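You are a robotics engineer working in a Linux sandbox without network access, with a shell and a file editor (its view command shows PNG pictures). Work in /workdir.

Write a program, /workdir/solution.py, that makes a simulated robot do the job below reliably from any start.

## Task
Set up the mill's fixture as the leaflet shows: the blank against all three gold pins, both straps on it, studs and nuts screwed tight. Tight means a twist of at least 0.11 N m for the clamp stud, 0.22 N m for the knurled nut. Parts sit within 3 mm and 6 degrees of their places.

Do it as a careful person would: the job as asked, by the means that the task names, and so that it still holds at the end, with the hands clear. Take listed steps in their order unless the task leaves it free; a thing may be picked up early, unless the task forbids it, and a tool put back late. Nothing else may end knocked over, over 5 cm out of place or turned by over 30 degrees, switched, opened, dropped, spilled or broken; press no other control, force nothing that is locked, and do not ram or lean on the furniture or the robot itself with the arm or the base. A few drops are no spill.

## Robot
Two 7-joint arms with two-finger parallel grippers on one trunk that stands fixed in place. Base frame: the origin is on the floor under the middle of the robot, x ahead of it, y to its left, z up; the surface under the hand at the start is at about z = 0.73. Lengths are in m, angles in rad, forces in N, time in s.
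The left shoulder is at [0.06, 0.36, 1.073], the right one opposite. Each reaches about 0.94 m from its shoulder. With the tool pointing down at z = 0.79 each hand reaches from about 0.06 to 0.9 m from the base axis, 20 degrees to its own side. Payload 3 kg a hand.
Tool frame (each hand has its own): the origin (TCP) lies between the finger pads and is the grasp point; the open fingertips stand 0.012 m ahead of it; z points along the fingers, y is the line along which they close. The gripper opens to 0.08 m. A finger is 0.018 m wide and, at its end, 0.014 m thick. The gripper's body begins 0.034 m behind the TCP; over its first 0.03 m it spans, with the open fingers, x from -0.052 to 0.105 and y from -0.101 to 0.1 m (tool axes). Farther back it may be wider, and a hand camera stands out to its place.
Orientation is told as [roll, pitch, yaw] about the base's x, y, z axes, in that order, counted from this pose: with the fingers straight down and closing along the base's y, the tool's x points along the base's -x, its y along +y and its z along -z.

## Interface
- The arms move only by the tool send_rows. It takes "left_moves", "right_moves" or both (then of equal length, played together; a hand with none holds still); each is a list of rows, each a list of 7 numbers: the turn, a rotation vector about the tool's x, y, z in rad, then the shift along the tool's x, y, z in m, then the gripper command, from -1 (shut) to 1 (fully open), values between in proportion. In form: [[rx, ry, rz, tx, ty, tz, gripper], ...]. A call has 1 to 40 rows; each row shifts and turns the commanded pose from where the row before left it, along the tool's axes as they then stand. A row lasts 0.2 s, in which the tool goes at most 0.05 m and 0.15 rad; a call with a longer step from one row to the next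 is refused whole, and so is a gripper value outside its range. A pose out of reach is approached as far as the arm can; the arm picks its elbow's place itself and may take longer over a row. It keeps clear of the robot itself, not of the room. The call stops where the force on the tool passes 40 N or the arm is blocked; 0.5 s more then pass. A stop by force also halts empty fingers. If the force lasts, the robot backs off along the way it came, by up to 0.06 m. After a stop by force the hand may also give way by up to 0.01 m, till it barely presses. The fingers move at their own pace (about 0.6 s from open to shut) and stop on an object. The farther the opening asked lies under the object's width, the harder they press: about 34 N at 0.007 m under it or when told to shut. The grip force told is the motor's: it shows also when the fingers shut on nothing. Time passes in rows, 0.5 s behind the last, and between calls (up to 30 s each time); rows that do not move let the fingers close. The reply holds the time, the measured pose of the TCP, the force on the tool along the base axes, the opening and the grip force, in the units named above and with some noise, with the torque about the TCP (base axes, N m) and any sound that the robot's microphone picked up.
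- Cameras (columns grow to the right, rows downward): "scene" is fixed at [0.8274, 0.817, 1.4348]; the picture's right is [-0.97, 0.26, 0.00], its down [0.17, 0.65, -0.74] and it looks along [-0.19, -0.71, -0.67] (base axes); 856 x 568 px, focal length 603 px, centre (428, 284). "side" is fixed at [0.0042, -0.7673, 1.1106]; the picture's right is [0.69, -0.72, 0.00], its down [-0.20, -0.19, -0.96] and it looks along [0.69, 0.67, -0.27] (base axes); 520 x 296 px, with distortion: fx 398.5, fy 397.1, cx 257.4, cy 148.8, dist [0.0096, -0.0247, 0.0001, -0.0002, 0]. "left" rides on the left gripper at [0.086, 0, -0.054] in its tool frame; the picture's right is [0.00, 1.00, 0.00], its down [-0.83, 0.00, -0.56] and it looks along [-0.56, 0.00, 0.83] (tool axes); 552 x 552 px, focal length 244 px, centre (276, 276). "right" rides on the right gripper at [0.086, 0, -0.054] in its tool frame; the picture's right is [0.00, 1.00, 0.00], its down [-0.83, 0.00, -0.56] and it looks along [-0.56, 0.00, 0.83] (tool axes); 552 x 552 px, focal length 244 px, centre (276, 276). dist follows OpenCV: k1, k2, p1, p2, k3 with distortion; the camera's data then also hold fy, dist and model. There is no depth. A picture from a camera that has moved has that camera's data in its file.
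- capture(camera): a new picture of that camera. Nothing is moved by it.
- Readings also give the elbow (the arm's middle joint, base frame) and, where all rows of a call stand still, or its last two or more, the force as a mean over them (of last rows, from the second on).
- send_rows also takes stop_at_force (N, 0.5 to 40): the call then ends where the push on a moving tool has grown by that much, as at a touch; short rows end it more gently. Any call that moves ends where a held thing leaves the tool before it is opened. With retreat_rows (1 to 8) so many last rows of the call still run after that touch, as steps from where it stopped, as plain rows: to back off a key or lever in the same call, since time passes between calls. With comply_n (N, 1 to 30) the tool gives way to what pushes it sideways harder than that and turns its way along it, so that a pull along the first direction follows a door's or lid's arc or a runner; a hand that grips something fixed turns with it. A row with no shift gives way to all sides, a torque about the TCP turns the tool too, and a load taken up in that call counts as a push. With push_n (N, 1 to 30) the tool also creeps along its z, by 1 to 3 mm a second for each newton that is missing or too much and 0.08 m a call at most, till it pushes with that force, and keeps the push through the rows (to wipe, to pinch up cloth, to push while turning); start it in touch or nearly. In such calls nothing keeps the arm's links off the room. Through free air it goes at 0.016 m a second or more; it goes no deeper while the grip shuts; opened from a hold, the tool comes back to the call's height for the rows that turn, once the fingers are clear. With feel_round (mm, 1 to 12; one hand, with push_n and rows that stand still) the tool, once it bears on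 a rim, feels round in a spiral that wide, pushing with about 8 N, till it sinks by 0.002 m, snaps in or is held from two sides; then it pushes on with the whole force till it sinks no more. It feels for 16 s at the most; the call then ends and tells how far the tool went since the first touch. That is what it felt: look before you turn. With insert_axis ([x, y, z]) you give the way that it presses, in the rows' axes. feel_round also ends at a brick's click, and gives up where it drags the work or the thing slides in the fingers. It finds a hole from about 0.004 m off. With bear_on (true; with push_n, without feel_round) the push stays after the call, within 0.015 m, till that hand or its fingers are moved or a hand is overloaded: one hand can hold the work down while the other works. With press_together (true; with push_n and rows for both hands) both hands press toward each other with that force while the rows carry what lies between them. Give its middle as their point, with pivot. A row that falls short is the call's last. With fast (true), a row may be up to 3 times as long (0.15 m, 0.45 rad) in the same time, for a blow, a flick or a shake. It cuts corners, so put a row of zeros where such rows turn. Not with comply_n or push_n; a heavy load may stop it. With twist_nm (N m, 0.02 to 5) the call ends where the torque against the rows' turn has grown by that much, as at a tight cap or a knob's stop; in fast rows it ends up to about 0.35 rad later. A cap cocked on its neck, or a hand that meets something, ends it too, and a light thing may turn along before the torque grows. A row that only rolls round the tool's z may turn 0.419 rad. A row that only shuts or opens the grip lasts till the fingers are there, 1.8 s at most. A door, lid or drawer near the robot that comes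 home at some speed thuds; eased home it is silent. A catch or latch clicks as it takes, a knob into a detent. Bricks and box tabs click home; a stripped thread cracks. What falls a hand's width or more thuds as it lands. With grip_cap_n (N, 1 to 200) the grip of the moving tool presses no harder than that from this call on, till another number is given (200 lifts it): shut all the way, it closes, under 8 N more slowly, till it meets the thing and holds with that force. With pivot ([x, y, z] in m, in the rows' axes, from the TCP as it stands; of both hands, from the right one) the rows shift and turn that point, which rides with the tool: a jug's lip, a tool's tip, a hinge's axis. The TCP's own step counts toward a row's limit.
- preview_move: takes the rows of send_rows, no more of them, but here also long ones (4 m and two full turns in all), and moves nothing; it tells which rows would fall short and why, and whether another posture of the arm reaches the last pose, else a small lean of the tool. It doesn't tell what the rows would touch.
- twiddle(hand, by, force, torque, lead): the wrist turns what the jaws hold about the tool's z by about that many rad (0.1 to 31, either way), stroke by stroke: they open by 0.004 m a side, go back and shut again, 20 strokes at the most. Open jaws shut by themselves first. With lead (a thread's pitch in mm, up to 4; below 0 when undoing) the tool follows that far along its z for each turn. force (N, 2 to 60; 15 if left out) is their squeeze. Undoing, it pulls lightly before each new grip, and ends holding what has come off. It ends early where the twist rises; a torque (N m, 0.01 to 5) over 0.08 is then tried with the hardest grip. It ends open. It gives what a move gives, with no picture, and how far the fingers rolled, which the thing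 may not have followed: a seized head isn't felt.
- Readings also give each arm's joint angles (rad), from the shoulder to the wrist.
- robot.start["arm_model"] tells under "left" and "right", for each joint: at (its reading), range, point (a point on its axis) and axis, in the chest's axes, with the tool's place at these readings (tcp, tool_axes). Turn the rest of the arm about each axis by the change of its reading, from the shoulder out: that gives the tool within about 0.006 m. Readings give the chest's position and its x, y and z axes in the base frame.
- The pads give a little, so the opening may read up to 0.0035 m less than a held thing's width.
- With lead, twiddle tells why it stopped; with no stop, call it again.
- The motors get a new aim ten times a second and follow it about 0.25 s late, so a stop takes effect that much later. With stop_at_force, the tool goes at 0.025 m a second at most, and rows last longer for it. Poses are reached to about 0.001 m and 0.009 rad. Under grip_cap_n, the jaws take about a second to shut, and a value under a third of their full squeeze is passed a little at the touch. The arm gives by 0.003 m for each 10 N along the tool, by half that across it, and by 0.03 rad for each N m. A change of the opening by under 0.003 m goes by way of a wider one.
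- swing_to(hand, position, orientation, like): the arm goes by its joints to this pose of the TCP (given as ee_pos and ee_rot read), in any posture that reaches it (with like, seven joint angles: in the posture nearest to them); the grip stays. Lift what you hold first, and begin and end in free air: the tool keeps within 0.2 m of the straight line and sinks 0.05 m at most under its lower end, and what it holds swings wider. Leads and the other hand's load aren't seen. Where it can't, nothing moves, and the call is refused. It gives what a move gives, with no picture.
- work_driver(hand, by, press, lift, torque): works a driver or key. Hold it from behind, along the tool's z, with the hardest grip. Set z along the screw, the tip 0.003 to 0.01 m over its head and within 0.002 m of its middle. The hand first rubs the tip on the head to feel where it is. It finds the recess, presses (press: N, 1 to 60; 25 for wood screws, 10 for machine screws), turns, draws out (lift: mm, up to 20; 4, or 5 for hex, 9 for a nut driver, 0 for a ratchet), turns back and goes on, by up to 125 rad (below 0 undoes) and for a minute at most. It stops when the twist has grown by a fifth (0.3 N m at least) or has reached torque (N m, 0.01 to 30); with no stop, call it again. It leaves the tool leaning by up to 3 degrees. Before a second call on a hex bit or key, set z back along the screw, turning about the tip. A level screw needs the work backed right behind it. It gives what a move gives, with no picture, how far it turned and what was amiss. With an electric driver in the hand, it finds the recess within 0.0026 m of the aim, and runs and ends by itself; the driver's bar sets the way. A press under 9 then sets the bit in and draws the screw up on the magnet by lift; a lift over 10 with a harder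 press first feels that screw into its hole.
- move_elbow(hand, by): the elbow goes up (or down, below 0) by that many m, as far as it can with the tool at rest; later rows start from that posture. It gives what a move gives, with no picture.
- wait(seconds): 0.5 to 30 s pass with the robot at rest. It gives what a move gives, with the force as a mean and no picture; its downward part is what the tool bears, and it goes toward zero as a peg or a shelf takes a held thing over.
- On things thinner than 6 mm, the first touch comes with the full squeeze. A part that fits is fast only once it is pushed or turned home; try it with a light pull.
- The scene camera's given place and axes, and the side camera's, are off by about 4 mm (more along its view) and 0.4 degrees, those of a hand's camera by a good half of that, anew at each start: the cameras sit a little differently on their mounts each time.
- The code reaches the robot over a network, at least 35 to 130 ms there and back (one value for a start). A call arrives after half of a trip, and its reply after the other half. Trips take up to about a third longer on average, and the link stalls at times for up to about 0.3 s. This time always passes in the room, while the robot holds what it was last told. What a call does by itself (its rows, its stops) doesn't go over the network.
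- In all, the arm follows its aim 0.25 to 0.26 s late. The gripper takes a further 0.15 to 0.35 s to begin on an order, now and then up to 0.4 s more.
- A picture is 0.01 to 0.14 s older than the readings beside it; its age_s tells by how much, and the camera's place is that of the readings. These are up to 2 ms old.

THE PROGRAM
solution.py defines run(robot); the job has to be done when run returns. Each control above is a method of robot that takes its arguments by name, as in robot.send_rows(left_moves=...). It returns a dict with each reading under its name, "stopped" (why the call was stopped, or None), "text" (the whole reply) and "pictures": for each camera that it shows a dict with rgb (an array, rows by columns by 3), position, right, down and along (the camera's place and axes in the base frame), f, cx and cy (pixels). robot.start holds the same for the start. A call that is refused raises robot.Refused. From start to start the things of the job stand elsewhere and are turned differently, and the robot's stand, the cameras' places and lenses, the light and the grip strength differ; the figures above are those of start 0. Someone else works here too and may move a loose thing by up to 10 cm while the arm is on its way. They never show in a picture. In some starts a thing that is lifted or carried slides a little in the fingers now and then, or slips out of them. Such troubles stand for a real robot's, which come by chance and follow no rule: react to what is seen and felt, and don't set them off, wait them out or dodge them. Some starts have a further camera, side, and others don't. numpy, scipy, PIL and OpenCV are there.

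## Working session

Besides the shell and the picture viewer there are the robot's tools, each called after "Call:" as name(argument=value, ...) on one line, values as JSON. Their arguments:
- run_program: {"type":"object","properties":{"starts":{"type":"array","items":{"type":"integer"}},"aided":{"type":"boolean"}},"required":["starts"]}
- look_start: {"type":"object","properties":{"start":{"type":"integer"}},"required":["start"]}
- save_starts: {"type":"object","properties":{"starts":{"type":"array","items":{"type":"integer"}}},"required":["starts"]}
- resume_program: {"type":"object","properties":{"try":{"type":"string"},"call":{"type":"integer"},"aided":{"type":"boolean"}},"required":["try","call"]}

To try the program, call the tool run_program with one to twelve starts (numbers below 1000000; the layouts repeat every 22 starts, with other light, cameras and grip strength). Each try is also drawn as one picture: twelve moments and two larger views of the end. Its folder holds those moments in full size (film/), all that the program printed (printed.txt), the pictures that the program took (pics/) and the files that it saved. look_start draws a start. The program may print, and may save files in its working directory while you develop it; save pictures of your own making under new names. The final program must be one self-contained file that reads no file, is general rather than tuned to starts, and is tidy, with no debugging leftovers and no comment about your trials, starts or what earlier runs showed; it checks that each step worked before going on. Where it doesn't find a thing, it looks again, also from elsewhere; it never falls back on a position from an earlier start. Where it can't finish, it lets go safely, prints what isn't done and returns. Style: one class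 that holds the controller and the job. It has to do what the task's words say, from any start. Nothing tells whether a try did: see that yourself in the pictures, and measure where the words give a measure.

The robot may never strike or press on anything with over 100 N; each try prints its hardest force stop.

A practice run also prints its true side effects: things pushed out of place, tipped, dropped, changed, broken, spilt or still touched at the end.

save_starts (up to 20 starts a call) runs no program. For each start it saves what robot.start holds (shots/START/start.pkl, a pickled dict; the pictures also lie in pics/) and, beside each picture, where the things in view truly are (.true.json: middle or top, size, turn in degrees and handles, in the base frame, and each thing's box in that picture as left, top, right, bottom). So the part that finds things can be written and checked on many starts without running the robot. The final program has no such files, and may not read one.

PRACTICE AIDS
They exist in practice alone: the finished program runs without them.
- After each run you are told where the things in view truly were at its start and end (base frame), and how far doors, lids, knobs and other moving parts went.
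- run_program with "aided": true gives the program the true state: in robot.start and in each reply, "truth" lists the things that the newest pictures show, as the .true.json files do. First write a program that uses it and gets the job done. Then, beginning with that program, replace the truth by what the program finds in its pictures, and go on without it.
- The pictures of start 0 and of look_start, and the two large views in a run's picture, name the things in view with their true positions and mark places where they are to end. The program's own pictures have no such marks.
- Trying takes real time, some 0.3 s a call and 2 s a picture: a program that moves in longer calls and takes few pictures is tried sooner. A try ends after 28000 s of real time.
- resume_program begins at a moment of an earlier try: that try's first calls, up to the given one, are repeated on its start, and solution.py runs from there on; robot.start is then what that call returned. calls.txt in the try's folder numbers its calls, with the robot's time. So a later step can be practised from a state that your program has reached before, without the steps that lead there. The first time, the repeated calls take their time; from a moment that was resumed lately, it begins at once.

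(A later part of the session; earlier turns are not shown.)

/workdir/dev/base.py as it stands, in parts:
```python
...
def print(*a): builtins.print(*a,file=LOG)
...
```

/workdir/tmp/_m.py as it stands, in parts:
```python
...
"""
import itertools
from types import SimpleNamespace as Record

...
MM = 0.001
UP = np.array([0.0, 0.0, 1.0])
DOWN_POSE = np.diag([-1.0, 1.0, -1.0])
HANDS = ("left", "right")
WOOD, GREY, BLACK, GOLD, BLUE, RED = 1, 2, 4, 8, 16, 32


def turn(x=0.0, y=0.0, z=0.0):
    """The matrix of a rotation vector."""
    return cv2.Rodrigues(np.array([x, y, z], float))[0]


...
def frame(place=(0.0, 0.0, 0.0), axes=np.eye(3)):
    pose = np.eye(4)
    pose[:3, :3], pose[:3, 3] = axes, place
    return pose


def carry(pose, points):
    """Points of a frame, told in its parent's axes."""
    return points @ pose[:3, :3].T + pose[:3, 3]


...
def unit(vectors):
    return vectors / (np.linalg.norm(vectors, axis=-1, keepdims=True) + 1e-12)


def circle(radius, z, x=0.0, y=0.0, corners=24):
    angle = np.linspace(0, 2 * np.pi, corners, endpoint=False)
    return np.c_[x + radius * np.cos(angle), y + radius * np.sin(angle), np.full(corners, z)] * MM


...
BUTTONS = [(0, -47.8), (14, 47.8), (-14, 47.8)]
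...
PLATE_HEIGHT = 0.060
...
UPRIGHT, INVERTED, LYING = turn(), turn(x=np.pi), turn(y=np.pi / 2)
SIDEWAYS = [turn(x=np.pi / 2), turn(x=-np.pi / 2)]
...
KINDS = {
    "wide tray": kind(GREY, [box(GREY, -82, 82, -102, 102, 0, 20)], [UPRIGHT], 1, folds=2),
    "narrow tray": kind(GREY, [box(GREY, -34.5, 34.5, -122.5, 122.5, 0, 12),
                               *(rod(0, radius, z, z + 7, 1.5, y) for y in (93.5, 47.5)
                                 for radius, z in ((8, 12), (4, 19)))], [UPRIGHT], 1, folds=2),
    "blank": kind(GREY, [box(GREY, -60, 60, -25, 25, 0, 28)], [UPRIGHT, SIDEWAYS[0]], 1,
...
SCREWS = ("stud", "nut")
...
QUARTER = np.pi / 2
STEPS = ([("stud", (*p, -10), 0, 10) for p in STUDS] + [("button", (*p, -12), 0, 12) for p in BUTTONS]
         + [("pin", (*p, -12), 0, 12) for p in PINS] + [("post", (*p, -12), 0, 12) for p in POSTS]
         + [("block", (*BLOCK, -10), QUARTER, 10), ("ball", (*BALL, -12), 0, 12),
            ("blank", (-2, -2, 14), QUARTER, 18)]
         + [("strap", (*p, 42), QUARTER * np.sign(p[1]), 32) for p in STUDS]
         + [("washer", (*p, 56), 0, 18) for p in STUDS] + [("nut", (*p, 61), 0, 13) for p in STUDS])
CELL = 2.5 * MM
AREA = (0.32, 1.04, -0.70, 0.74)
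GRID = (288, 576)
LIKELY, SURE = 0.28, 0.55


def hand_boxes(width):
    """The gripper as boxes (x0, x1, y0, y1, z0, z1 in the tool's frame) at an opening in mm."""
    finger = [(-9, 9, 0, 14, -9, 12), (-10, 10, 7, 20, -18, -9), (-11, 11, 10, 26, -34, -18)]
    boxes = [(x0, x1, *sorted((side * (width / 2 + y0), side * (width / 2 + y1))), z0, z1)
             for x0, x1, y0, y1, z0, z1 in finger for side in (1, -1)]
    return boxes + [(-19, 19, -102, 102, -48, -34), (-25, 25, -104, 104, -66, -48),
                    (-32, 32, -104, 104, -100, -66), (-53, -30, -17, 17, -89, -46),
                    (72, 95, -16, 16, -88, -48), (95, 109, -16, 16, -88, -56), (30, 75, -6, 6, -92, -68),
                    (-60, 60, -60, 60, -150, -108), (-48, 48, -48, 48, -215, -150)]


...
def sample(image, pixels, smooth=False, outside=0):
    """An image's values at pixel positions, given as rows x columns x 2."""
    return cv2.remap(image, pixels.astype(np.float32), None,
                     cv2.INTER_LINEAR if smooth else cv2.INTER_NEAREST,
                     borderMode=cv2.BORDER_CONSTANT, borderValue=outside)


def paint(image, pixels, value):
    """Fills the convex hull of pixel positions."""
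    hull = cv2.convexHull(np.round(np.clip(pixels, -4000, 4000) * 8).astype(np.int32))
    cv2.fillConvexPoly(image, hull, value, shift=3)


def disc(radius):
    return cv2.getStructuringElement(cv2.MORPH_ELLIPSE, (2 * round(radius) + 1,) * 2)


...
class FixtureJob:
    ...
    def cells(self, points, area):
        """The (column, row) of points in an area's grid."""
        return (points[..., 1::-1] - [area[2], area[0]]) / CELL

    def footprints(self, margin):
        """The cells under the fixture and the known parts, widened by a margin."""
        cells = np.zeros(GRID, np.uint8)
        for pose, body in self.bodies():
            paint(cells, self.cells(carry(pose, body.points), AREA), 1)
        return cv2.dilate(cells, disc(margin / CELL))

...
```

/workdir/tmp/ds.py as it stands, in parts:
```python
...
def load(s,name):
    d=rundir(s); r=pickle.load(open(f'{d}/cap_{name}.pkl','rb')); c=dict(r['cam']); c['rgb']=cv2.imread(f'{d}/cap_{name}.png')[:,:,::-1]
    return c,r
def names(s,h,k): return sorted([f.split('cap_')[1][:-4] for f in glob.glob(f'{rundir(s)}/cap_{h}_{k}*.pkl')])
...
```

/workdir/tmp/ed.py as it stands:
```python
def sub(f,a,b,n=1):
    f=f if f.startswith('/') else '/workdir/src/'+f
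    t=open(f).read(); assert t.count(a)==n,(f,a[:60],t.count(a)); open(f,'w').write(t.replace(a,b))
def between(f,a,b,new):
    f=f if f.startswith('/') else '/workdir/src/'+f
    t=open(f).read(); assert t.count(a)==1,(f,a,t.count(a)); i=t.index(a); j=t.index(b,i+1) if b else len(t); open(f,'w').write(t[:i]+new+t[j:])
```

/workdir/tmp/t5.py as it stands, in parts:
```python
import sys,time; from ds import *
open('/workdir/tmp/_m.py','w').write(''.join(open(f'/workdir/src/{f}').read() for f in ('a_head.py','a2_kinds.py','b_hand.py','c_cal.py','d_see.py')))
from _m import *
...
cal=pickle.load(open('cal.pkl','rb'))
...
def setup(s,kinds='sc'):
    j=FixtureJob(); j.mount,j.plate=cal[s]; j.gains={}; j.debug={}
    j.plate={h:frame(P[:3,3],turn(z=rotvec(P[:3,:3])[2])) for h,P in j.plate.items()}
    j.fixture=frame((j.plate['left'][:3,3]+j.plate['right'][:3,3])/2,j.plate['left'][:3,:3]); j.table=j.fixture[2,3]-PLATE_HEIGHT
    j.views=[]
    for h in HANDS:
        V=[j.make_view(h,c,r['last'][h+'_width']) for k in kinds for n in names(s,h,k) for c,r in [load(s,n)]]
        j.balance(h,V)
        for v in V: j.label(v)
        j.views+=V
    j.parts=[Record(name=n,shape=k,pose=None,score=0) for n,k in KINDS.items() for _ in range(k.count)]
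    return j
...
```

View /workdir/tmp/a.png

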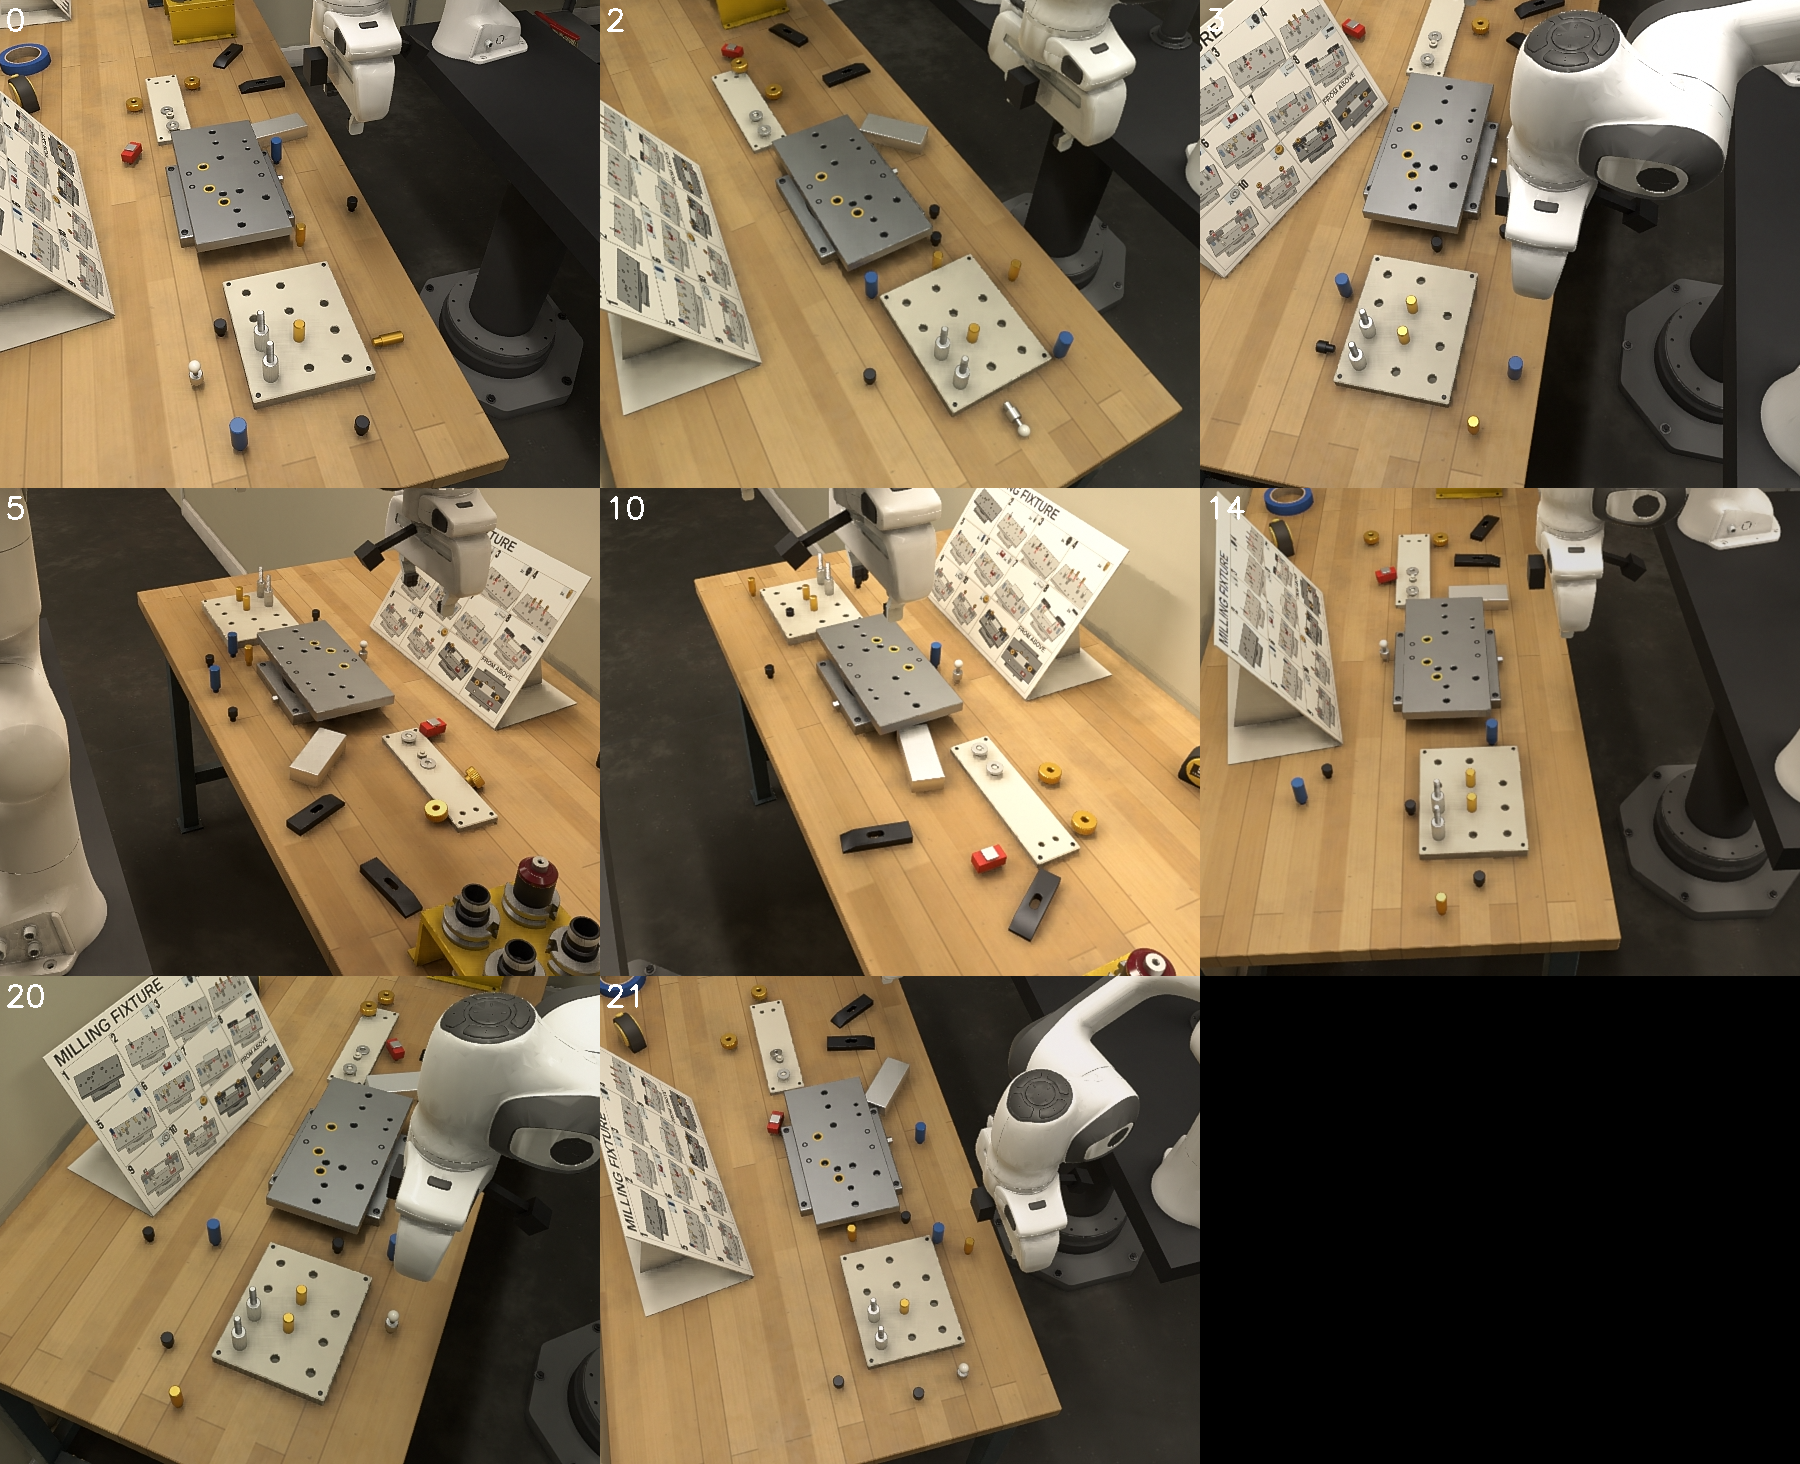

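```bash
cd /workdir/src; cat > b2_grasp.py <<'E'


@functools.cache
def hand_points(width):
    """Points on the gripper's skin at an opening in mm, the fingers' first; all else a little wider."""
    boxes = np.array(hand_boxes(width), float).reshape(-1, 3, 2)
    boxes[6:] += [-2, 2]
    points = []
    for index, bounds in enumerate(boxes):
        spacing = 7 if index < 6 else 10 if bounds[2, 1] > -100 else 18
        ticks = [np.linspace(low, high, int(np.ceil((high - low) / spacing)) + 1) for low, high in bounds]
        grid = np.stack(np.meshgrid(*ticks), -1).reshape(-1, 1, 3)
        buried = ((grid > boxes[..., 0]) & (grid < boxes[..., 1])).all(2).any(1)
        points.append(grid[~buried & (grid[:, 0, 2] > bounds[2, 0] - (index < 6)), 0])
    return np.vstack(points) * MM


@functools.cache
def grasps_of(name):
    """The ways to hold a sort of part, as tool poses in its frame, the surest first."""
    shape, grasps = KINDS[name], {}
    low, high = shape.points.min(0) - MM, shape.points.max(0) + MM
    for quarters, width, half, z0, z1 in shape.faces:
        face = np.mgrid[-half:half + 0.1, 0:1, z0 + 0.5:z1].reshape(3, -1).T * MM
        body = hand_points(width)[hand_points(width)[:, 2] < -31 * MM][:400]
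        places = np.arange(-(half // 12), half // 12 + 1) * min(12, half / 1.6) if half > 12 else [0]
        heights = np.linspace(z0 + min(7, (z1 - z0) / 2), z1 - 2, 2 + (z1 - z0) // 12)
        for tilt, x, z, depth, flip in itertools.product(TILTS, places, heights, (0, 3, 6, 9),
                                                         (0, np.pi) if shape.folds == 1 else (0,)):
            axes = turn(y=tilt) @ DOWN_POSE @ turn(z=flip)
            tcp = np.array([x, 0, z]) * MM - axes[:, 2] * depth * MM
            on_pad = (face - tcp) @ axes / MM
            contact = ((np.abs(on_pad[:, 0]) < 8.5) & (np.abs(on_pad[:, 2] - 1.5) < 9.5)).sum()
            contact /= 17 if half else 1
            pose = frame(axes=turn(z=quarters * QUARTER)) @ frame(tcp, axes)
            if contact < min(6, (z1 - z0) / 2) or ((carry(pose, body) > low) & (carry(pose, body) < high)).all(1).any():
                continue
            cost = (1.6 * abs(tilt) + 2 * max(1 - contact / min(14, z1 - z0), 0) ** 2 + abs(x) / 40
                    + 0.01 * abs(on_pad[:, 2].mean()))
            grasps[quarters, width, tilt, flip, *np.round(tcp / (1.5 * MM))] = Record(
                pose=pose, width=width, cost=cost, coaxial=tilt == 0)
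    return sorted(grasps.values(), key=lambda grasp: grasp.cost)


def spun(pose, count):
    """A pose turned about its own z in so many equal steps."""
    return np.array([pose @ frame(axes=turn(z=2 * np.pi * step / count)) for step in range(count)])
E
cat > e_plan.py <<'E'

    def posture(self, hand, tools):
        """How the arm stands, elbow up, at each tool pose; the cost is infinite where it cannot."""
        x, z = tools[:, :3, 0], tools[:, :3, 2]
        flange = tools[:, :3, 3] - 0.207 * z - self.shoulder[hand]
        forearm = unit(flange) - 0.4 * UP
        for _ in range(4):
            outward = unit(forearm - z * (forearm * z).sum(1, keepdims=True))
            wrist = flange - 0.088 * outward
            span = np.linalg.norm(wrist, axis=1, keepdims=True)
            dip = 0.212 + np.arccos(np.minimum((span ** 2 + 0.0476) / (0.7856 * span), 1))
            across = unit(np.cross(UP, wrist))
            forearm = (wrist * np.cos(dip) + np.cross(across, wrist) * np.sin(dip)) / span
        bend = np.cross(forearm, z)
        roll = SIDE[hand] * np.arctan2((np.cross(outward, x) * z).sum(1), -(outward * x).sum(1))
        roll = (roll - MID_ROLL + np.pi) % (2 * np.pi) - np.pi
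        cost = np.maximum(span[:, 0] - 0.685, 0) * 40 + 0.1 * (roll / ROLL_SPAN) ** 4
        cost += np.maximum(0.5 - (bend * across).sum(1), 0)
        cost[(span[:, 0] > 0.702) | (span[:, 0] < 0.25) | ((bend * across).sum(1) < 0.2)
             | (np.abs(roll) > ROLL_SPAN) | (SIDE[hand] * tools[:, 1, 3] < -0.27)] = np.inf
        return Record(cost=cost, wrist=wrist + self.shoulder[hand], forearm=forearm, roll=roll + MID_ROLL)

    def height_maps(self, without=None):
        """The height of everything but one part, on a fine grid, widened by each of the MARGINS."""
        heights = cv2.resize(np.maximum(self.clutter, np.float32(self.table)), None, fx=2, fy=2)
        bodies = [carry(pose, body.points) for pose, body in self.bodies(without)]
        for points in sorted(bodies, key=lambda points: points[:, 2].max()):
            paint(heights, 2 * self.cells(points, AREA), points[:, 2].max())
        return [cv2.dilate(heights, disc(2 * beside / CELL)) + above for beside, above, _ in MARGINS]

    def intrusion(self, heights, points):
        """How deep each row of points reaches into a height map."""
        return (sample(heights, 2 * self.cells(points, AREA), outside=self.table) - points[..., 2]).max(1)

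    def hull(self, hand, tools, width, load=np.empty((0, 3))):
        """For each tool pose, points on the hand, on its load, and under the wrist and the forearm."""
        points = np.vstack([hand_points(width), load]) @ tools[:, :3, :3].transpose(0, 2, 1) + tools[:, None, :3, 3]
        stance = self.posture(hand, tools)
        return np.hstack([points, *((stance.wrist - back * stance.forearm)[:, None] + BOWL for back in (0, 0.09, 0.18))])

    def stance(self, hand, tools, width, maps, shift=None):
        """The best of several tool poses, by reach and clearance: its cost and its index."""
        costs = np.full(len(tools), np.inf)
        able = np.flatnonzero((tools[:, 2, 2] < -0.45) & (np.abs(tools[:, 2, 1]) < 0.45))
        if len(able):
            costs[able] = (self.posture(hand, tools[able]).cost + 0.5 * (1 + tools[able, 2, 2])
                           + 3 * np.abs(tools[able, 2, 1]))
            able = np.flatnonzero(costs < np.inf)
        if len(able):
            points = self.hull(hand, tools[able], width)
            if shift is not None and shift.any():
                points = np.hstack([points, points + shift / 2, points + shift])
            for heights, (_, _, penalty) in zip(maps, MARGINS):
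                costs[able[self.intrusion(heights, points) > 0]] += penalty
        return costs.min(), costs.argmin()

    def way_out(self, part, maps):
        """The shortest level shift that frees a part from what overhangs it."""
        points = carry(part.pose, part.shape.points)
        corners = points[cv2.convexHull(points[:, :2].astype(np.float32), returnPoints=False)[:, 0]]
        rim = np.linspace(corners, np.roll(corners, 1, axis=0), 16).reshape(-1, 3) * [1, 1, 0]
        if self.intrusion(maps[0], rim[None] + UP * (points[:, 2].max() + 4 * MM))[0] < 0:
            return np.zeros(3)
        shifts = np.vstack([circle(length, 0) for length in range(3, 100, 3)])
        free = self.intrusion(maps[1], rim + shifts[:, None] + UP * (points[:, 2].min() + 5 * MM)) < 0
        return shifts[free.argmax()] * free.any()

    def plan(self, part, goals):
        """The surest way to take a part to one of the goals with one grip, or None."""
        maps, best = self.height_maps(part), Record(cost=np.inf)
        shift, sources = self.way_out(part, maps), spun(part.pose, part.shape.folds or SPINS)
        for grasp, hand in itertools.product(grasps_of(part.name), HANDS):
            if grasp.cost >= best.cost:
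                break
            open_goals = [goal for goal in goals if grasp.coaxial or not goal.screwed]
            if not open_goals:
                continue
            taking, source = self.stance(hand, sources @ grasp.pose, grasp.width + 2 * TAKING_GAP, maps, shift)
            for goal in open_goals:
                if grasp.cost + taking + goal.cost < best.cost:
                    tools = goal.poses @ grasp.pose
                    tools[:, 2, 3] += goal.drop
                    leaving, way = self.stance(hand, tools, grasp.width + 2 * LEAVING_GAP, maps)
                    cost = grasp.cost + taking + goal.cost + leaving
                    if cost < best.cost:
                        best = Record(cost=cost, hand=hand, part=part, grasp=grasp, source=sources[source],
                                      shift=shift, goal=goal, target=goal.poses[way])
        return best if best.cost < np.inf else None

    def free_spots(self, part):
        """Places on the table, within reach of both hands if possible, with the room round each."""
        taken = self.footprints(0) | (self.clutter > 0) | (1 - self.bench)
        room = np.minimum(cv2.distanceTransform(1 - taken, cv2.DIST_L2, 5) * CELL, 0.08)
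        places = np.dstack([*np.indices(GRID) * CELL, np.zeros(GRID)]) + [AREA[0], AREA[2], self.table]
        reach = np.max([np.linalg.norm((places - shoulder)[..., :2], axis=2) for shoulder in self.shoulder.values()], 0)
        merit = np.where(room > np.abs(part.shape.points - part.shape.middle).max() * 0.5 + 0.012,
                         room - np.maximum(reach - 0.74, 0), -np.inf)
        spots = []
        while len(spots) < 5 and merit.max() > -0.01:
            cell = np.unravel_index(merit.argmax(), GRID)
            spots.append((places[cell], merit[cell]))
            merit[np.linalg.norm(places - places[cell], axis=2) < 0.045] = -np.inf
        return spots

    def stopovers(self, part, rests):
        """Goals at which a part can be set down to be gripped anew."""
        if part.name == "stud" and rests[0] is UPRIGHT:
            return [self.goal("stud", (*hole, -10), 0, 10, final=False) for hole in BUTTONS]
        goals = []
        for (place, merit), rest in itertools.product(self.free_spots(part), rests):
            points = part.shape.points @ rest.T
            lying = frame(-(rest @ part.shape.middle) * [1, 1, 0] - UP * points[:, 2].min(), rest)
            poses = spun(frame(place), SPINS) @ lying
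            everywhere = np.vstack([part.shape.points, part.shape.middle]) @ poses[:, :3, :3].transpose(0, 2, 1)
            clear = self.intrusion(self.height_maps(part)[2], (everywhere + poses[:, None, :3, 3]) * [1, 1, 0]
                                   + UP * (self.table + 0.01)) < 0
            if clear.any():
                goals.append(Record(poses=poses[clear], cost=(0.08 - merit) * 10, depth=0, final=False,
                                    screwed=False, drop=DROPS.get(part.name, 0) / 2))
        return goals

    def goal(self, name, place, yaw, depth, final=True):
        pose = self.fixture @ frame(np.multiply(place, MM), turn(z=yaw))
        return Record(poses=spun(pose, KINDS[name].folds or SPINS), cost=0, depth=depth * MM, final=final,
                      screwed=final and name in SCREWS, drop=DROPS.get(name, 0))

    def choose(self, part, goals):
        """The next move of a part: to its place if that is sure enough, else to a stopover."""
        direct = self.plan(part, goals)
        if direct and (direct.cost < RISKY or part.moves):
            return direct
        detour = self.plan(part, self.stopovers(part, [UPRIGHT]))
        if direct and (not detour or direct.cost < detour.cost + 1):
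            return direct
        return detour or self.plan(part, self.stopovers(part, [LYING, LYING.T, *SIDEWAYS]))
E
python - <<'E'
import sys; sys.path.insert(0,'/workdir/tmp')
from ed import *
sub('a_head.py','import itertools\n','import functools\nimport itertools\n')
sub('a_head.py','HANDS = ("left", "right")\n','HANDS = ("left", "right")\nSIDE = {"left": 1, "right": -1}\n')
sub('a2_kinds.py','LIKELY, SURE = 0.28, 0.55\n','''LIKELY, SURE = 0.28, 0.55

# Clearances round the hand, as (beside, above, the cost of falling short of them).
MARGINS = [(1.25 * MM, 0.8 * MM, np.inf), (2.5 * MM, 1.5 * MM, 1.0), (5 * MM, 3 * MM, 0.3), (10 * MM, 5 * MM, 0.1)]
TILTS = np.radians([side * angle for angle in (0, 10, 20, 30, 38, 45, 52, 60, 75, 90, 105, 120, 135, 150, 165, 180)
                    for side in (1, -1)])
SPINS = 36
MID_ROLL, ROLL_SPAN = -0.785, 2.6
TAKING_GAP, LEAVING_GAP = 4, 2.5
DROPS = {"washer": 8 * MM}
RISKY = 3.0
BOWL = np.vstack([circle(65 * np.sin(a), -65 * np.cos(a), corners=12) for a in (0.3, 0.7, 1.1, 1.5)])
''')
E
cd ../tmp; cat > mk.py <<'E'
import re,os
ORDER=('a_head.py','a2_kinds.py','b_hand.py','b2_grasp.py','c_cal.py','d_see.py','e_plan.py','f_arm.py','g_act.py','h_job.py')
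def text(debug=True):
    t=''.join(open(f'/workdir/src/{f}').read() for f in ORDER if os.path.exists(f'/workdir/src/{f}'))
    if not debug: t=''.join(l for l in t.splitlines(True) if not l.rstrip().endswith('#D'))
    return t
def module():
    t=text()
    if not os.path.exists('/workdir/tmp/_m.py') or open('/workdir/tmp/_m.py').read()!=t: open('/workdir/tmp/_m.py','w').write(t)
E
sed -i "s|^open('/workdir/tmp/_m.py'.*|import mk; mk.module()|; s|j=FixtureJob();|j=FixtureJob.__new__(FixtureJob); j.shoulder={h:np.array([.06,.36*SIDE[h],1.073]) for h in HANDS};|" t5.py
cat > t10.py <<'E'
from t5 import *
from scipy.spatial.transform import Rotation as Rot
np.set_printoptions(precision=2)
j=setup(0,'')  if 0 else FixtureJob.__new__(FixtureJob); j.shoulder={h:np.array([.06,.36*SIDE[h],1.073]) for h in HANDS}
for s in (0,20):
  for h in HANDS:
    for n in names(s,h,'c')+names(s,h,'p')[:4]:
        c,r=load(s,n); l=r['last']; T=frame(l[h+'_ee_pos'],Rot.from_euler('xyz',l[h+'_ee_rot']).as_matrix()@DOWN_POSE)
        p=j.posture(h,T[None]); print(n,np.array(l[h+'_joint angles']),'roll %.2f bend %.2f span %.3f cost %.2f'%(p.roll[0],np.arccos(p.forearm[0]@T[:3,2]),np.linalg.norm(p.wrist[0]-j.shoulder[h]),p.cost[0]))
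t=time.time()
for n in KINDS: print(n,len(grasps_of(n)),'%.1f'%(time.time()-t))
print(len(hand_points(20)))
print([round(cal[s][1]['left'][2,3],4) for s in range(22)])
E
export OMP_NUM_THREADS=1 OPENBLAS_NUM_THREADS=1; python --version; python t10.py
```

```text
Python 3.13.15
left_c0 [ 0.38  0.7   0.11  1.42 -0.09  1.02  0.04] roll -0.00 bend 1.02 span 0.640 cost 0.00
left_c1 [ 0.36  0.48  0.11  1.92 -0.1   0.45  0.07] roll -0.01 bend 0.45 span 0.540 cost 0.07
left_c2 [ 0.49  0.75 -0.08  1.33  0.17  1.1   1.19] roll 1.22 bend 1.10 span 0.654 cost 0.04
left_c3 [ 0.48  0.47 -0.02  1.94  0.27  0.4   1.06] roll 1.07 bend 0.40 span 0.536 cost 0.15
left_c4 [ 0.28  0.77  0.31  1.32 -0.35  1.12 -1.1 ] roll -1.22 bend 1.09 span 0.653 cost 0.00
left_c5 [ 0.23  0.48  0.26  1.93 -0.5   0.44 -0.91] roll -1.06 bend 0.40 span 0.532 cost 0.13
left_p0 [ 0.36  0.65  0.33  1.66 -0.26  0.88 -0.64] roll -0.80 bend 0.86 span 0.596 cost 0.00
left_p1 [ 0.44  0.2   0.06  2.35 -0.01  0.59  0.8 ] roll 0.79 bend 0.59 span 0.428 cost 0.01
left_p2 [ 0.13  0.41  0.2   2.05 -0.13  0.7  -0.71] roll -0.79 bend 0.70 span 0.509 cost 0.00
left_p3 [ 0.22  0.75 -0.18  1.46  0.15  0.95  0.72] roll 0.80 bend 0.94 span 0.633 cost 0.01
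right_c0 [ 0.41  0.7   0.16  1.43 -0.12  1.03  0.06] roll -0.01 bend 1.03 span 0.639 cost 0.00
right_c1 [ 0.39  0.48  0.15  1.92 -0.16  0.44  0.12] roll 0.02 bend 0.43 span 0.538 cost 0.08
right_c2 [ 0.32  0.78  0.35  1.31 -0.37  1.14 -1.1 ] roll -1.23 bend 1.10 span 0.655 cost 0.00
right_c3 [ 0.26  0.5   0.3   1.92 -0.54  0.45 -0.88] roll -1.06 bend 0.40 span 0.535 cost 0.12
right_c4 [ 0.52  0.74 -0.01  1.34  0.12  1.09  1.21] roll 1.21 bend 1.09 span 0.652 cost 0.03
right_c5 [0.5  0.47 0.03 1.94 0.2  0.4  1.11] roll 1.09 bend 0.41 span 0.534 cost 0.14
right_p0 [ 0.3   0.9  -0.04  1.18  0.04  1.07  0.79] roll 0.80 bend 1.07 span 0.675 cost 0.01
right_p1 [ 0.1   0.36  0.31  2.12 -0.17  0.67 -0.69] roll -0.81 bend 0.67 span 0.488 cost 0.00
right_p2 [ 0.27  0.8  -0.06  1.35  0.05  0.99  0.78] roll 0.81 bend 0.99 span 0.651 cost 0.01
right_p3 [-0.01  0.79  0.2   1.39 -0.17  0.98 -0.72] roll -0.80 bend 0.97 span 0.645 cost 0.00
left_c0 [ 0.23  0.59  0.14  1.62 -0.1   0.94  0.06] roll 0.00 bend 0.94 span 0.605 cost 0.00
left_c1 [ 0.21  0.39  0.13  2.06 -0.12  0.4   0.09] roll 0.01 bend 0.39 span 0.506 cost 0.12
left_c2 [ 0.35  0.62 -0.05  1.55  0.15  1.01  1.18] roll 1.20 bend 1.01 span 0.618 cost 0.03
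left_c3 [0.33 0.38 0.01 2.09 0.27 0.34 1.05] roll 1.04 bend 0.34 span 0.498 cost 0.20
left_c4 [ 0.11  0.65  0.33  1.53 -0.34  1.05 -1.08] roll -1.20 bend 1.02 span 0.619 cost 0.00
left_c5 [ 0.07  0.4   0.27  2.07 -0.51  0.38 -0.89] roll -1.05 bend 0.34 span 0.498 cost 0.18
left_p0 [-0.05  0.24  0.21  2.3  -0.09  0.61 -0.73] roll -0.80 bend 0.60 span 0.442 cost 0.00
left_p1 [ 0.16  0.43 -0.06  1.99  0.04  0.72  0.77] roll 0.79 bend 0.72 span 0.522 cost 0.01
left_p2 [-0.1   0.9   0.17  1.18 -0.16  1.06 -0.73] roll -0.80 bend 1.05 span 0.673 cost 0.00
left_p3 [ 0.04  0.92 -0.1   1.13  0.1   1.09  0.76] roll 0.80 bend 1.09 span 0.680 cost 0.01
right_c0 [ 0.25  0.77  0.53  1.41 -0.41  1.07  0.21] roll 0.00 bend 1.02 span 0.639 cost 0.00
right_c1 [ 0.15  0.56  0.52  1.88 -0.52  0.51  0.34] roll 0.02 bend 0.45 span 0.543 cost 0.07
right_c2 [ 0.2   0.87  0.7   1.31 -0.66  1.21 -0.97] roll -1.23 bend 1.09 span 0.652 cost 0.00
right_c3 [ 0.03  0.6   0.67  1.89 -0.87  0.56 -0.68] roll -1.05 bend 0.39 span 0.534 cost 0.13
right_c4 [ 0.34  0.78  0.38  1.33 -0.19  1.11  1.37] roll 1.22 bend 1.10 span 0.653 cost 0.04
right_c5 [ 0.23  0.52  0.41  1.94 -0.2   0.39  1.38] roll 1.07 bend 0.40 span 0.536 cost 0.15
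right_p0 [ 0.07  0.65  0.4   1.68 -0.33  0.88  0.99] roll 0.81 bend 0.85 span 0.591 cost 0.01
right_p1 [-0.01  0.99  0.58  1.15 -0.53  1.14 -0.57] roll -0.80 bend 1.07 span 0.676 cost 0.00
right_p2 [ 0.02  0.85  0.35  1.31 -0.3   1.03  0.95] roll 0.80 bend 1.00 span 0.655 cost 0.01
right_p3 [-0.28  0.73  0.64  1.65 -0.53  0.93 -0.5 ] roll -0.80 bend 0.84 span 0.593 cost 0.00
wide tray 0 0.0
narrow tray 0 0.0
blank 2935 0.5
strap 3464 0.9
block 1334 1.1
nut 325 1.1
post 523 1.2
pin 447 1.2
button 340 1.2
stud 748 1.3
ball 333 1.3
washer 150 1.4
1203
[np.float64(0.7888), np.float64(0.7894), np.float64(0.7896), np.float64(0.7901), np.float64(0.7892), np.float64(0.7896), np.float64(0.7898), np.float64(0.79), np.float64(0.7897), np.float64(0.7899), np.float64(0.7896), np.float64(0.79), np.float64(0.7896), np.float64(0.7895), np.float64(0.7903), np.float64(0.7902), np.float64(0.7906), np.float64(0.7899), np.float64(0.7904), np.float64(0.7905), np.float64(0.7897), np.float64(0.79)]
```

```bash
cd /workdir/tmp; cat > t11.py <<'E'
from t5 import *
np.set_printoptions(precision=0)
def light(s):
    j=FixtureJob.__new__(FixtureJob); j.shoulder={h:np.array([.06,.36*SIDE[h],1.073]) for h in HANDS}
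    j.mount,j.plate=cal[s]
    j.fixture=frame((j.plate['left'][:3,3]+j.plate['right'][:3,3])/2,j.plate['left'][:3,:3]); j.table=j.fixture[2,3]-PLATE_HEIGHT
    j.bench,j.covered,j.clutter=pickle.load(open(f'maps{s}.pkl','rb'))
    j.parts=[Record(name=n,shape=KINDS[n],pose=p,score=sc,moves=0,done=False) for n,p,sc in pickle.load(open(f'found{s}.pkl','rb'))]
    return j
def tilt(T): return np.degrees(np.arccos(-T[2,2]))
if __name__=='__main__':
 for s in map(int,sys.argv[1:]):
    j=light(s); t=time.time(); out=[]
    for name,steps in itertools.groupby(STEPS,lambda s:s[0]):
        goals=[j.goal(*st) for st in steps]
        while goals:
            parts=[p for p in j.parts if p.name==name and not p.done]
            plans=[j.choose(p,goals) for p in parts]
            if not any(plans) or min(p.moves for p in parts)>4: out.append(f'\n   !!!FAIL {name}\n'); break
            pl=max((p for p in plans if p),key=lambda p:p.cost)
            pl.part.pose=pl.target; pl.part.moves+=1
            if pl.goal.final: pl.part.done=True; goals=[g for g in goals if g is not pl.goal]
            if pl.cost>1 or not pl.goal.final or pl.shift.any() or pl.part.moves>1:
                out.append(f"{name}{'' if pl.goal.final else '>RELAY'}:{pl.hand[0]} {pl.cost:.1f}/{pl.grasp.cost:.1f} t{tilt(pl.source@pl.grasp.pose):.0f}/{tilt(pl.target@pl.grasp.pose):.0f}"+(f" sh{np.linalg.norm(pl.shift)*1000:.0f}" if pl.shift.any() else '')+';')
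    print(s,'%.0fs'%(time.time()-t),*out,flush=True)
E
export OMP_NUM_THREADS=1 OPENBLAS_NUM_THREADS=1; python t11.py 9 ; (python t11.py 0 1 2 3 4 5 6 7 8 10 > o1.txt 2>&1 &  python t11.py 11 12 13 14 15 16 17 18 19 20 21 > o2.txt 2>&1; wait); cat o1.txt o2.txt
```

```text
9 12s button:l 2.7/1.2 t20/20; button:l 1.1/0.5 t10/10; 
   !!!FAIL ball
 blank:r 1.4/0.7 t10/10; strap:r 1.2/0.6 t10/10;
Still running in the background as job /tmp/bash_jobs.1000/3f92542bb202 (pid 2868).
```

```bash
kill -- -$(cat /tmp/bash_jobs.1000/3f92542bb202/pid); cd /workdir/tmp; cat o1.txt o2.txt; cat > t12.py <<'E'
from t11 import *
np.set_printoptions(precision=1)
for n in ('ball','button','strap','blank','washer','stud'):
    print(n,[(round(g.cost,2),g.width,round(tilt(g.pose)),tuple(np.round(g.pose[:3,3]*1000,1).tolist()[::2])) for g in grasps_of(n)[:9]])
E
python t12.py
```

```text
0 21s pin>RELAY:l 3.1/2.6 t0/0; pin>RELAY:r 2.7/2.6 t0/0; pin>RELAY:r 2.7/2.6 t0/0; pin>RELAY:r 2.7/2.6 t0/0; pin:r 6.5/2.5 t30/60; 
   !!!FAIL block
 blank:l 0.1/0.1 t0/0 sh12; strap:r 1.7/1.4 t30/30; 
   !!!FAIL washer
 nut>RELAY:r 0.4/0.3 t10/10; nut:l 0.1/0.1 t0/0;
1 6s stud>RELAY:l 0.0/0.0 t0/0; stud:r 0.0/0.0 t0/0; blank:r 1.7/1.0 t10/10; strap:r 1.2/0.5 t10/10; nut>RELAY:r 1.6/0.9 t8/10; nut:r 0.2/0.1 t0/0;
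2 15s button:r 1.5/0.9 t10/10 sh3; ball>RELAY:l 2.9/2.2 t15/15; ball>RELAY:l 2.5/2.2 t15/15; ball>RELAY:l 2.4/2.2 t15/15; ball>RELAY:l 2.5/2.2 t15/15; ball>RELAY:l 2.4/2.2 t15/15; 
   !!!FAIL ball
 blank:l 1.5/0.8 t20/20; nut>RELAY:r 0.1/0.1 t0/0; nut:l 0.4/0.1 t0/0;
11 32s button:l 1.9/1.2 t20/20; button:l 1.8/1.2 t20/20; 
   !!!FAIL post
 
   !!!FAIL ball
 blank:r 1.3/0.7 t0/0; strap:r 1.6/1.2 t10/10; strap:r 1.2/0.5 t10/10; 
   !!!FAIL washer

12 15s button:l 2.7/1.2 t20/20; post>RELAY:l 3.2/2.6 t4/0; post>RELAY:l 2.7/2.1 t15/15; post>RELAY:l 2.5/2.1 t15/15; post:l 2.2/1.5 t38/52; post:l 1.3/0.5 t10/10; block:r 1.6/0.9 t20/20; strap:r 1.0/0.5 t10/10; strap:r 2.1/0.8 t10/10; nut>RELAY:r 0.8/0.7 t20/20; nut:l 0.1/0.1 t0/0;
13 15s button:l 1.3/0.5 t10/10; block>RELAY:r 3.9/3.4 t30/30; block>RELAY:r 2.8/2.7 t0/0; block>RELAY:l 2.4/1.8 t30/30; block>RELAY:l 2.3/1.8 t30/30; block>RELAY:l 2.2/1.8 t30/30; 
   !!!FAIL block
 
   !!!FAIL ball
 strap:r 1.5/0.8 t20/20; nut>RELAY:r 0.1/0.1 t0/0; nut:l 0.2/0.1 t0/0;
14 10s button:l 1.3/0.5 t10/10; post:l 1.3/0.8 t30/30; ball:l 1.6/0.7 t10/10; blank:l 1.7/1.3 t0/0; strap:r 1.3/0.6 t10/10; strap:r 1.7/1.1 t20/20; 
   !!!FAIL washer
 nut>RELAY:r 0.3/0.1 t0/0; nut:l 0.1/0.1 t0/0;
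15 16s button:r 3.9/1.7 t38/38; button:l 1.5/0.9 t10/10; post>RELAY:l 4.0/3.1 t16/15 sh6; post>RELAY:l 2.9/2.6 t0/0; post:r 2.3/1.6 t38/52; blank:l 0.2/0.1 t0/0 sh6; strap:r 1.2/0.9 t10/10; strap:r 2.0/1.2 t0/0 sh9; 
   !!!FAIL washer
 nut>RELAY:r 0.2/0.1 t0/0; nut:l 0.1/0.1 t0/0;
ball [(np.float64(0.02), 18, 0, (0.0, 20.0)), (np.float64(0.03), 18, 0, (0.0, 21.0)), (np.float64(0.04), 18, 0, (0.0, 22.0)), (np.float64(0.07), 18, 0, (0.0, 24.0)), (np.float64(0.13), 18, 0, (0.0, 25.0)), (np.float64(0.31), 18, 10, (0.5, 21.0)), (np.float64(0.31), 18, 10, (-0.5, 21.0)), (np.float64(0.31), 18, 0, (0.0, 27.0)), (np.float64(0.32), 18, 10, (0.0, 22.0))]
button [(np.float64(0.0), 18, 0, (0.0, 19.0)), (np.float64(0.03), 18, 0, (0.0, 21.5)), (np.float64(0.03), 18, 0, (0.0, 22.0)), (np.float64(0.06), 18, 0, (0.0, 24.0)), (np.float64(0.1), 18, 0, (0.0, 25.0)), (np.float64(0.24), 18, 0, (0.0, 27.0)), (np.float64(0.28), 18, 10, (0.0, 19.0)), (np.float64(0.28), 18, 10, (0.0, 19.0)), (np.float64(0.3), 18, 10, (0.0, 21.5))]
strap [(np.float64(0.0), 30, 0, (0.0, 7.0)), (np.float64(0.0), 30, 0, (0.0, 7.0)), (np.float64(0.02), 30, 0, (0.0, 9.5)), (np.float64(0.02), 30, 0, (0.0, 9.5)), (np.float64(0.03), 30, 0, (0.0, 10.0)), (np.float64(0.03), 30, 0, (0.0, 10.0)), (np.float64(0.06), 30, 0, (0.0, 12.0)), (np.float64(0.06), 30, 0, (0.0, 12.0)), (np.float64(0.1), 30, 0, (0.0, 13.0))]
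blank [(np.float64(0.01), 50, 0, (0.0, 13.3)), (np.float64(0.02), 50, 0, (0.0, 16.3)), (np.float64(0.04), 50, 0, (0.0, 10.0)), (np.float64(0.06), 50, 0, (0.0, 19.7)), (np.float64(0.07), 50, 0, (0.0, 7.0)), (np.float64(0.09), 50, 0, (0.0, 22.7)), (np.float64(0.13), 50, 0, (0.0, 26.0)), (np.float64(0.29), 50, 10, (0.0, 13.3)), (np.float64(0.29), 50, 10, (0.0, 13.3))]
washer [(np.float64(0.0), 26, 0, (0.0, 3.0)), (np.float64(0.04), 26, 0, (0.0, 6.0)), (np.float64(0.06), 26, 0, (0.0, 9.0)), (np.float64(0.17), 26, 0, (0.0, 12.0)), (np.float64(0.28), 26, 10, (0.0, 3.0)), (np.float64(0.28), 26, 10, (0.0, 3.0)), (np.float64(0.31), 26, 10, (0.5, 6.0)), (np.float64(0.31), 26, 10, (-0.5, 6.0)), (np.float64(0.34), 26, 10, (1.0, 8.9))]
stud [(np.float64(0.01), 10, 0, (0.0, 62.0)), (np.float64(0.02), 10, 0, (0.0, 65.0)), (np.float64(0.03), 10, 0, (0.0, 66.0)), (np.float64(0.04), 10, 0, (0.0, 59.0)), (np.float64(0.05), 10, 0, (0.0, 68.0)), (np.float64(0.06), 10, 0, (0.0, 69.0)), (np.float64(0.08), 10, 0, (0.0, 55.0)), (np.float64(0.09), 10, 0, (0.0, 72.0)), (np.float64(0.09), 10, 0, (0.0, 73.0))]
```

```bash
cd /workdir/tmp; cat > t12.py <<'E'
from t11 import *
import g
ims=[]
for s in range(22):
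    j=light(s); h=j.height_maps()[0]
    im=cv2.applyColorMap(((h-.73).clip(0)/.2*255).clip(0,255).astype(np.uint8),cv2.COLORMAP_TURBO)
    im[cv2.resize(j.bench,None,fx=2,fy=2)==0]=0
    im=cv2.resize(im[::-1,::-1],None,fx=.4,fy=.4,interpolation=cv2.INTER_AREA); cv2.putText(im,str(s),(5,220),0,.7,(255,255,255)); ims.append(im)
g.grid(ims,4)
E
python t12.py
```

```text
(no output)
```

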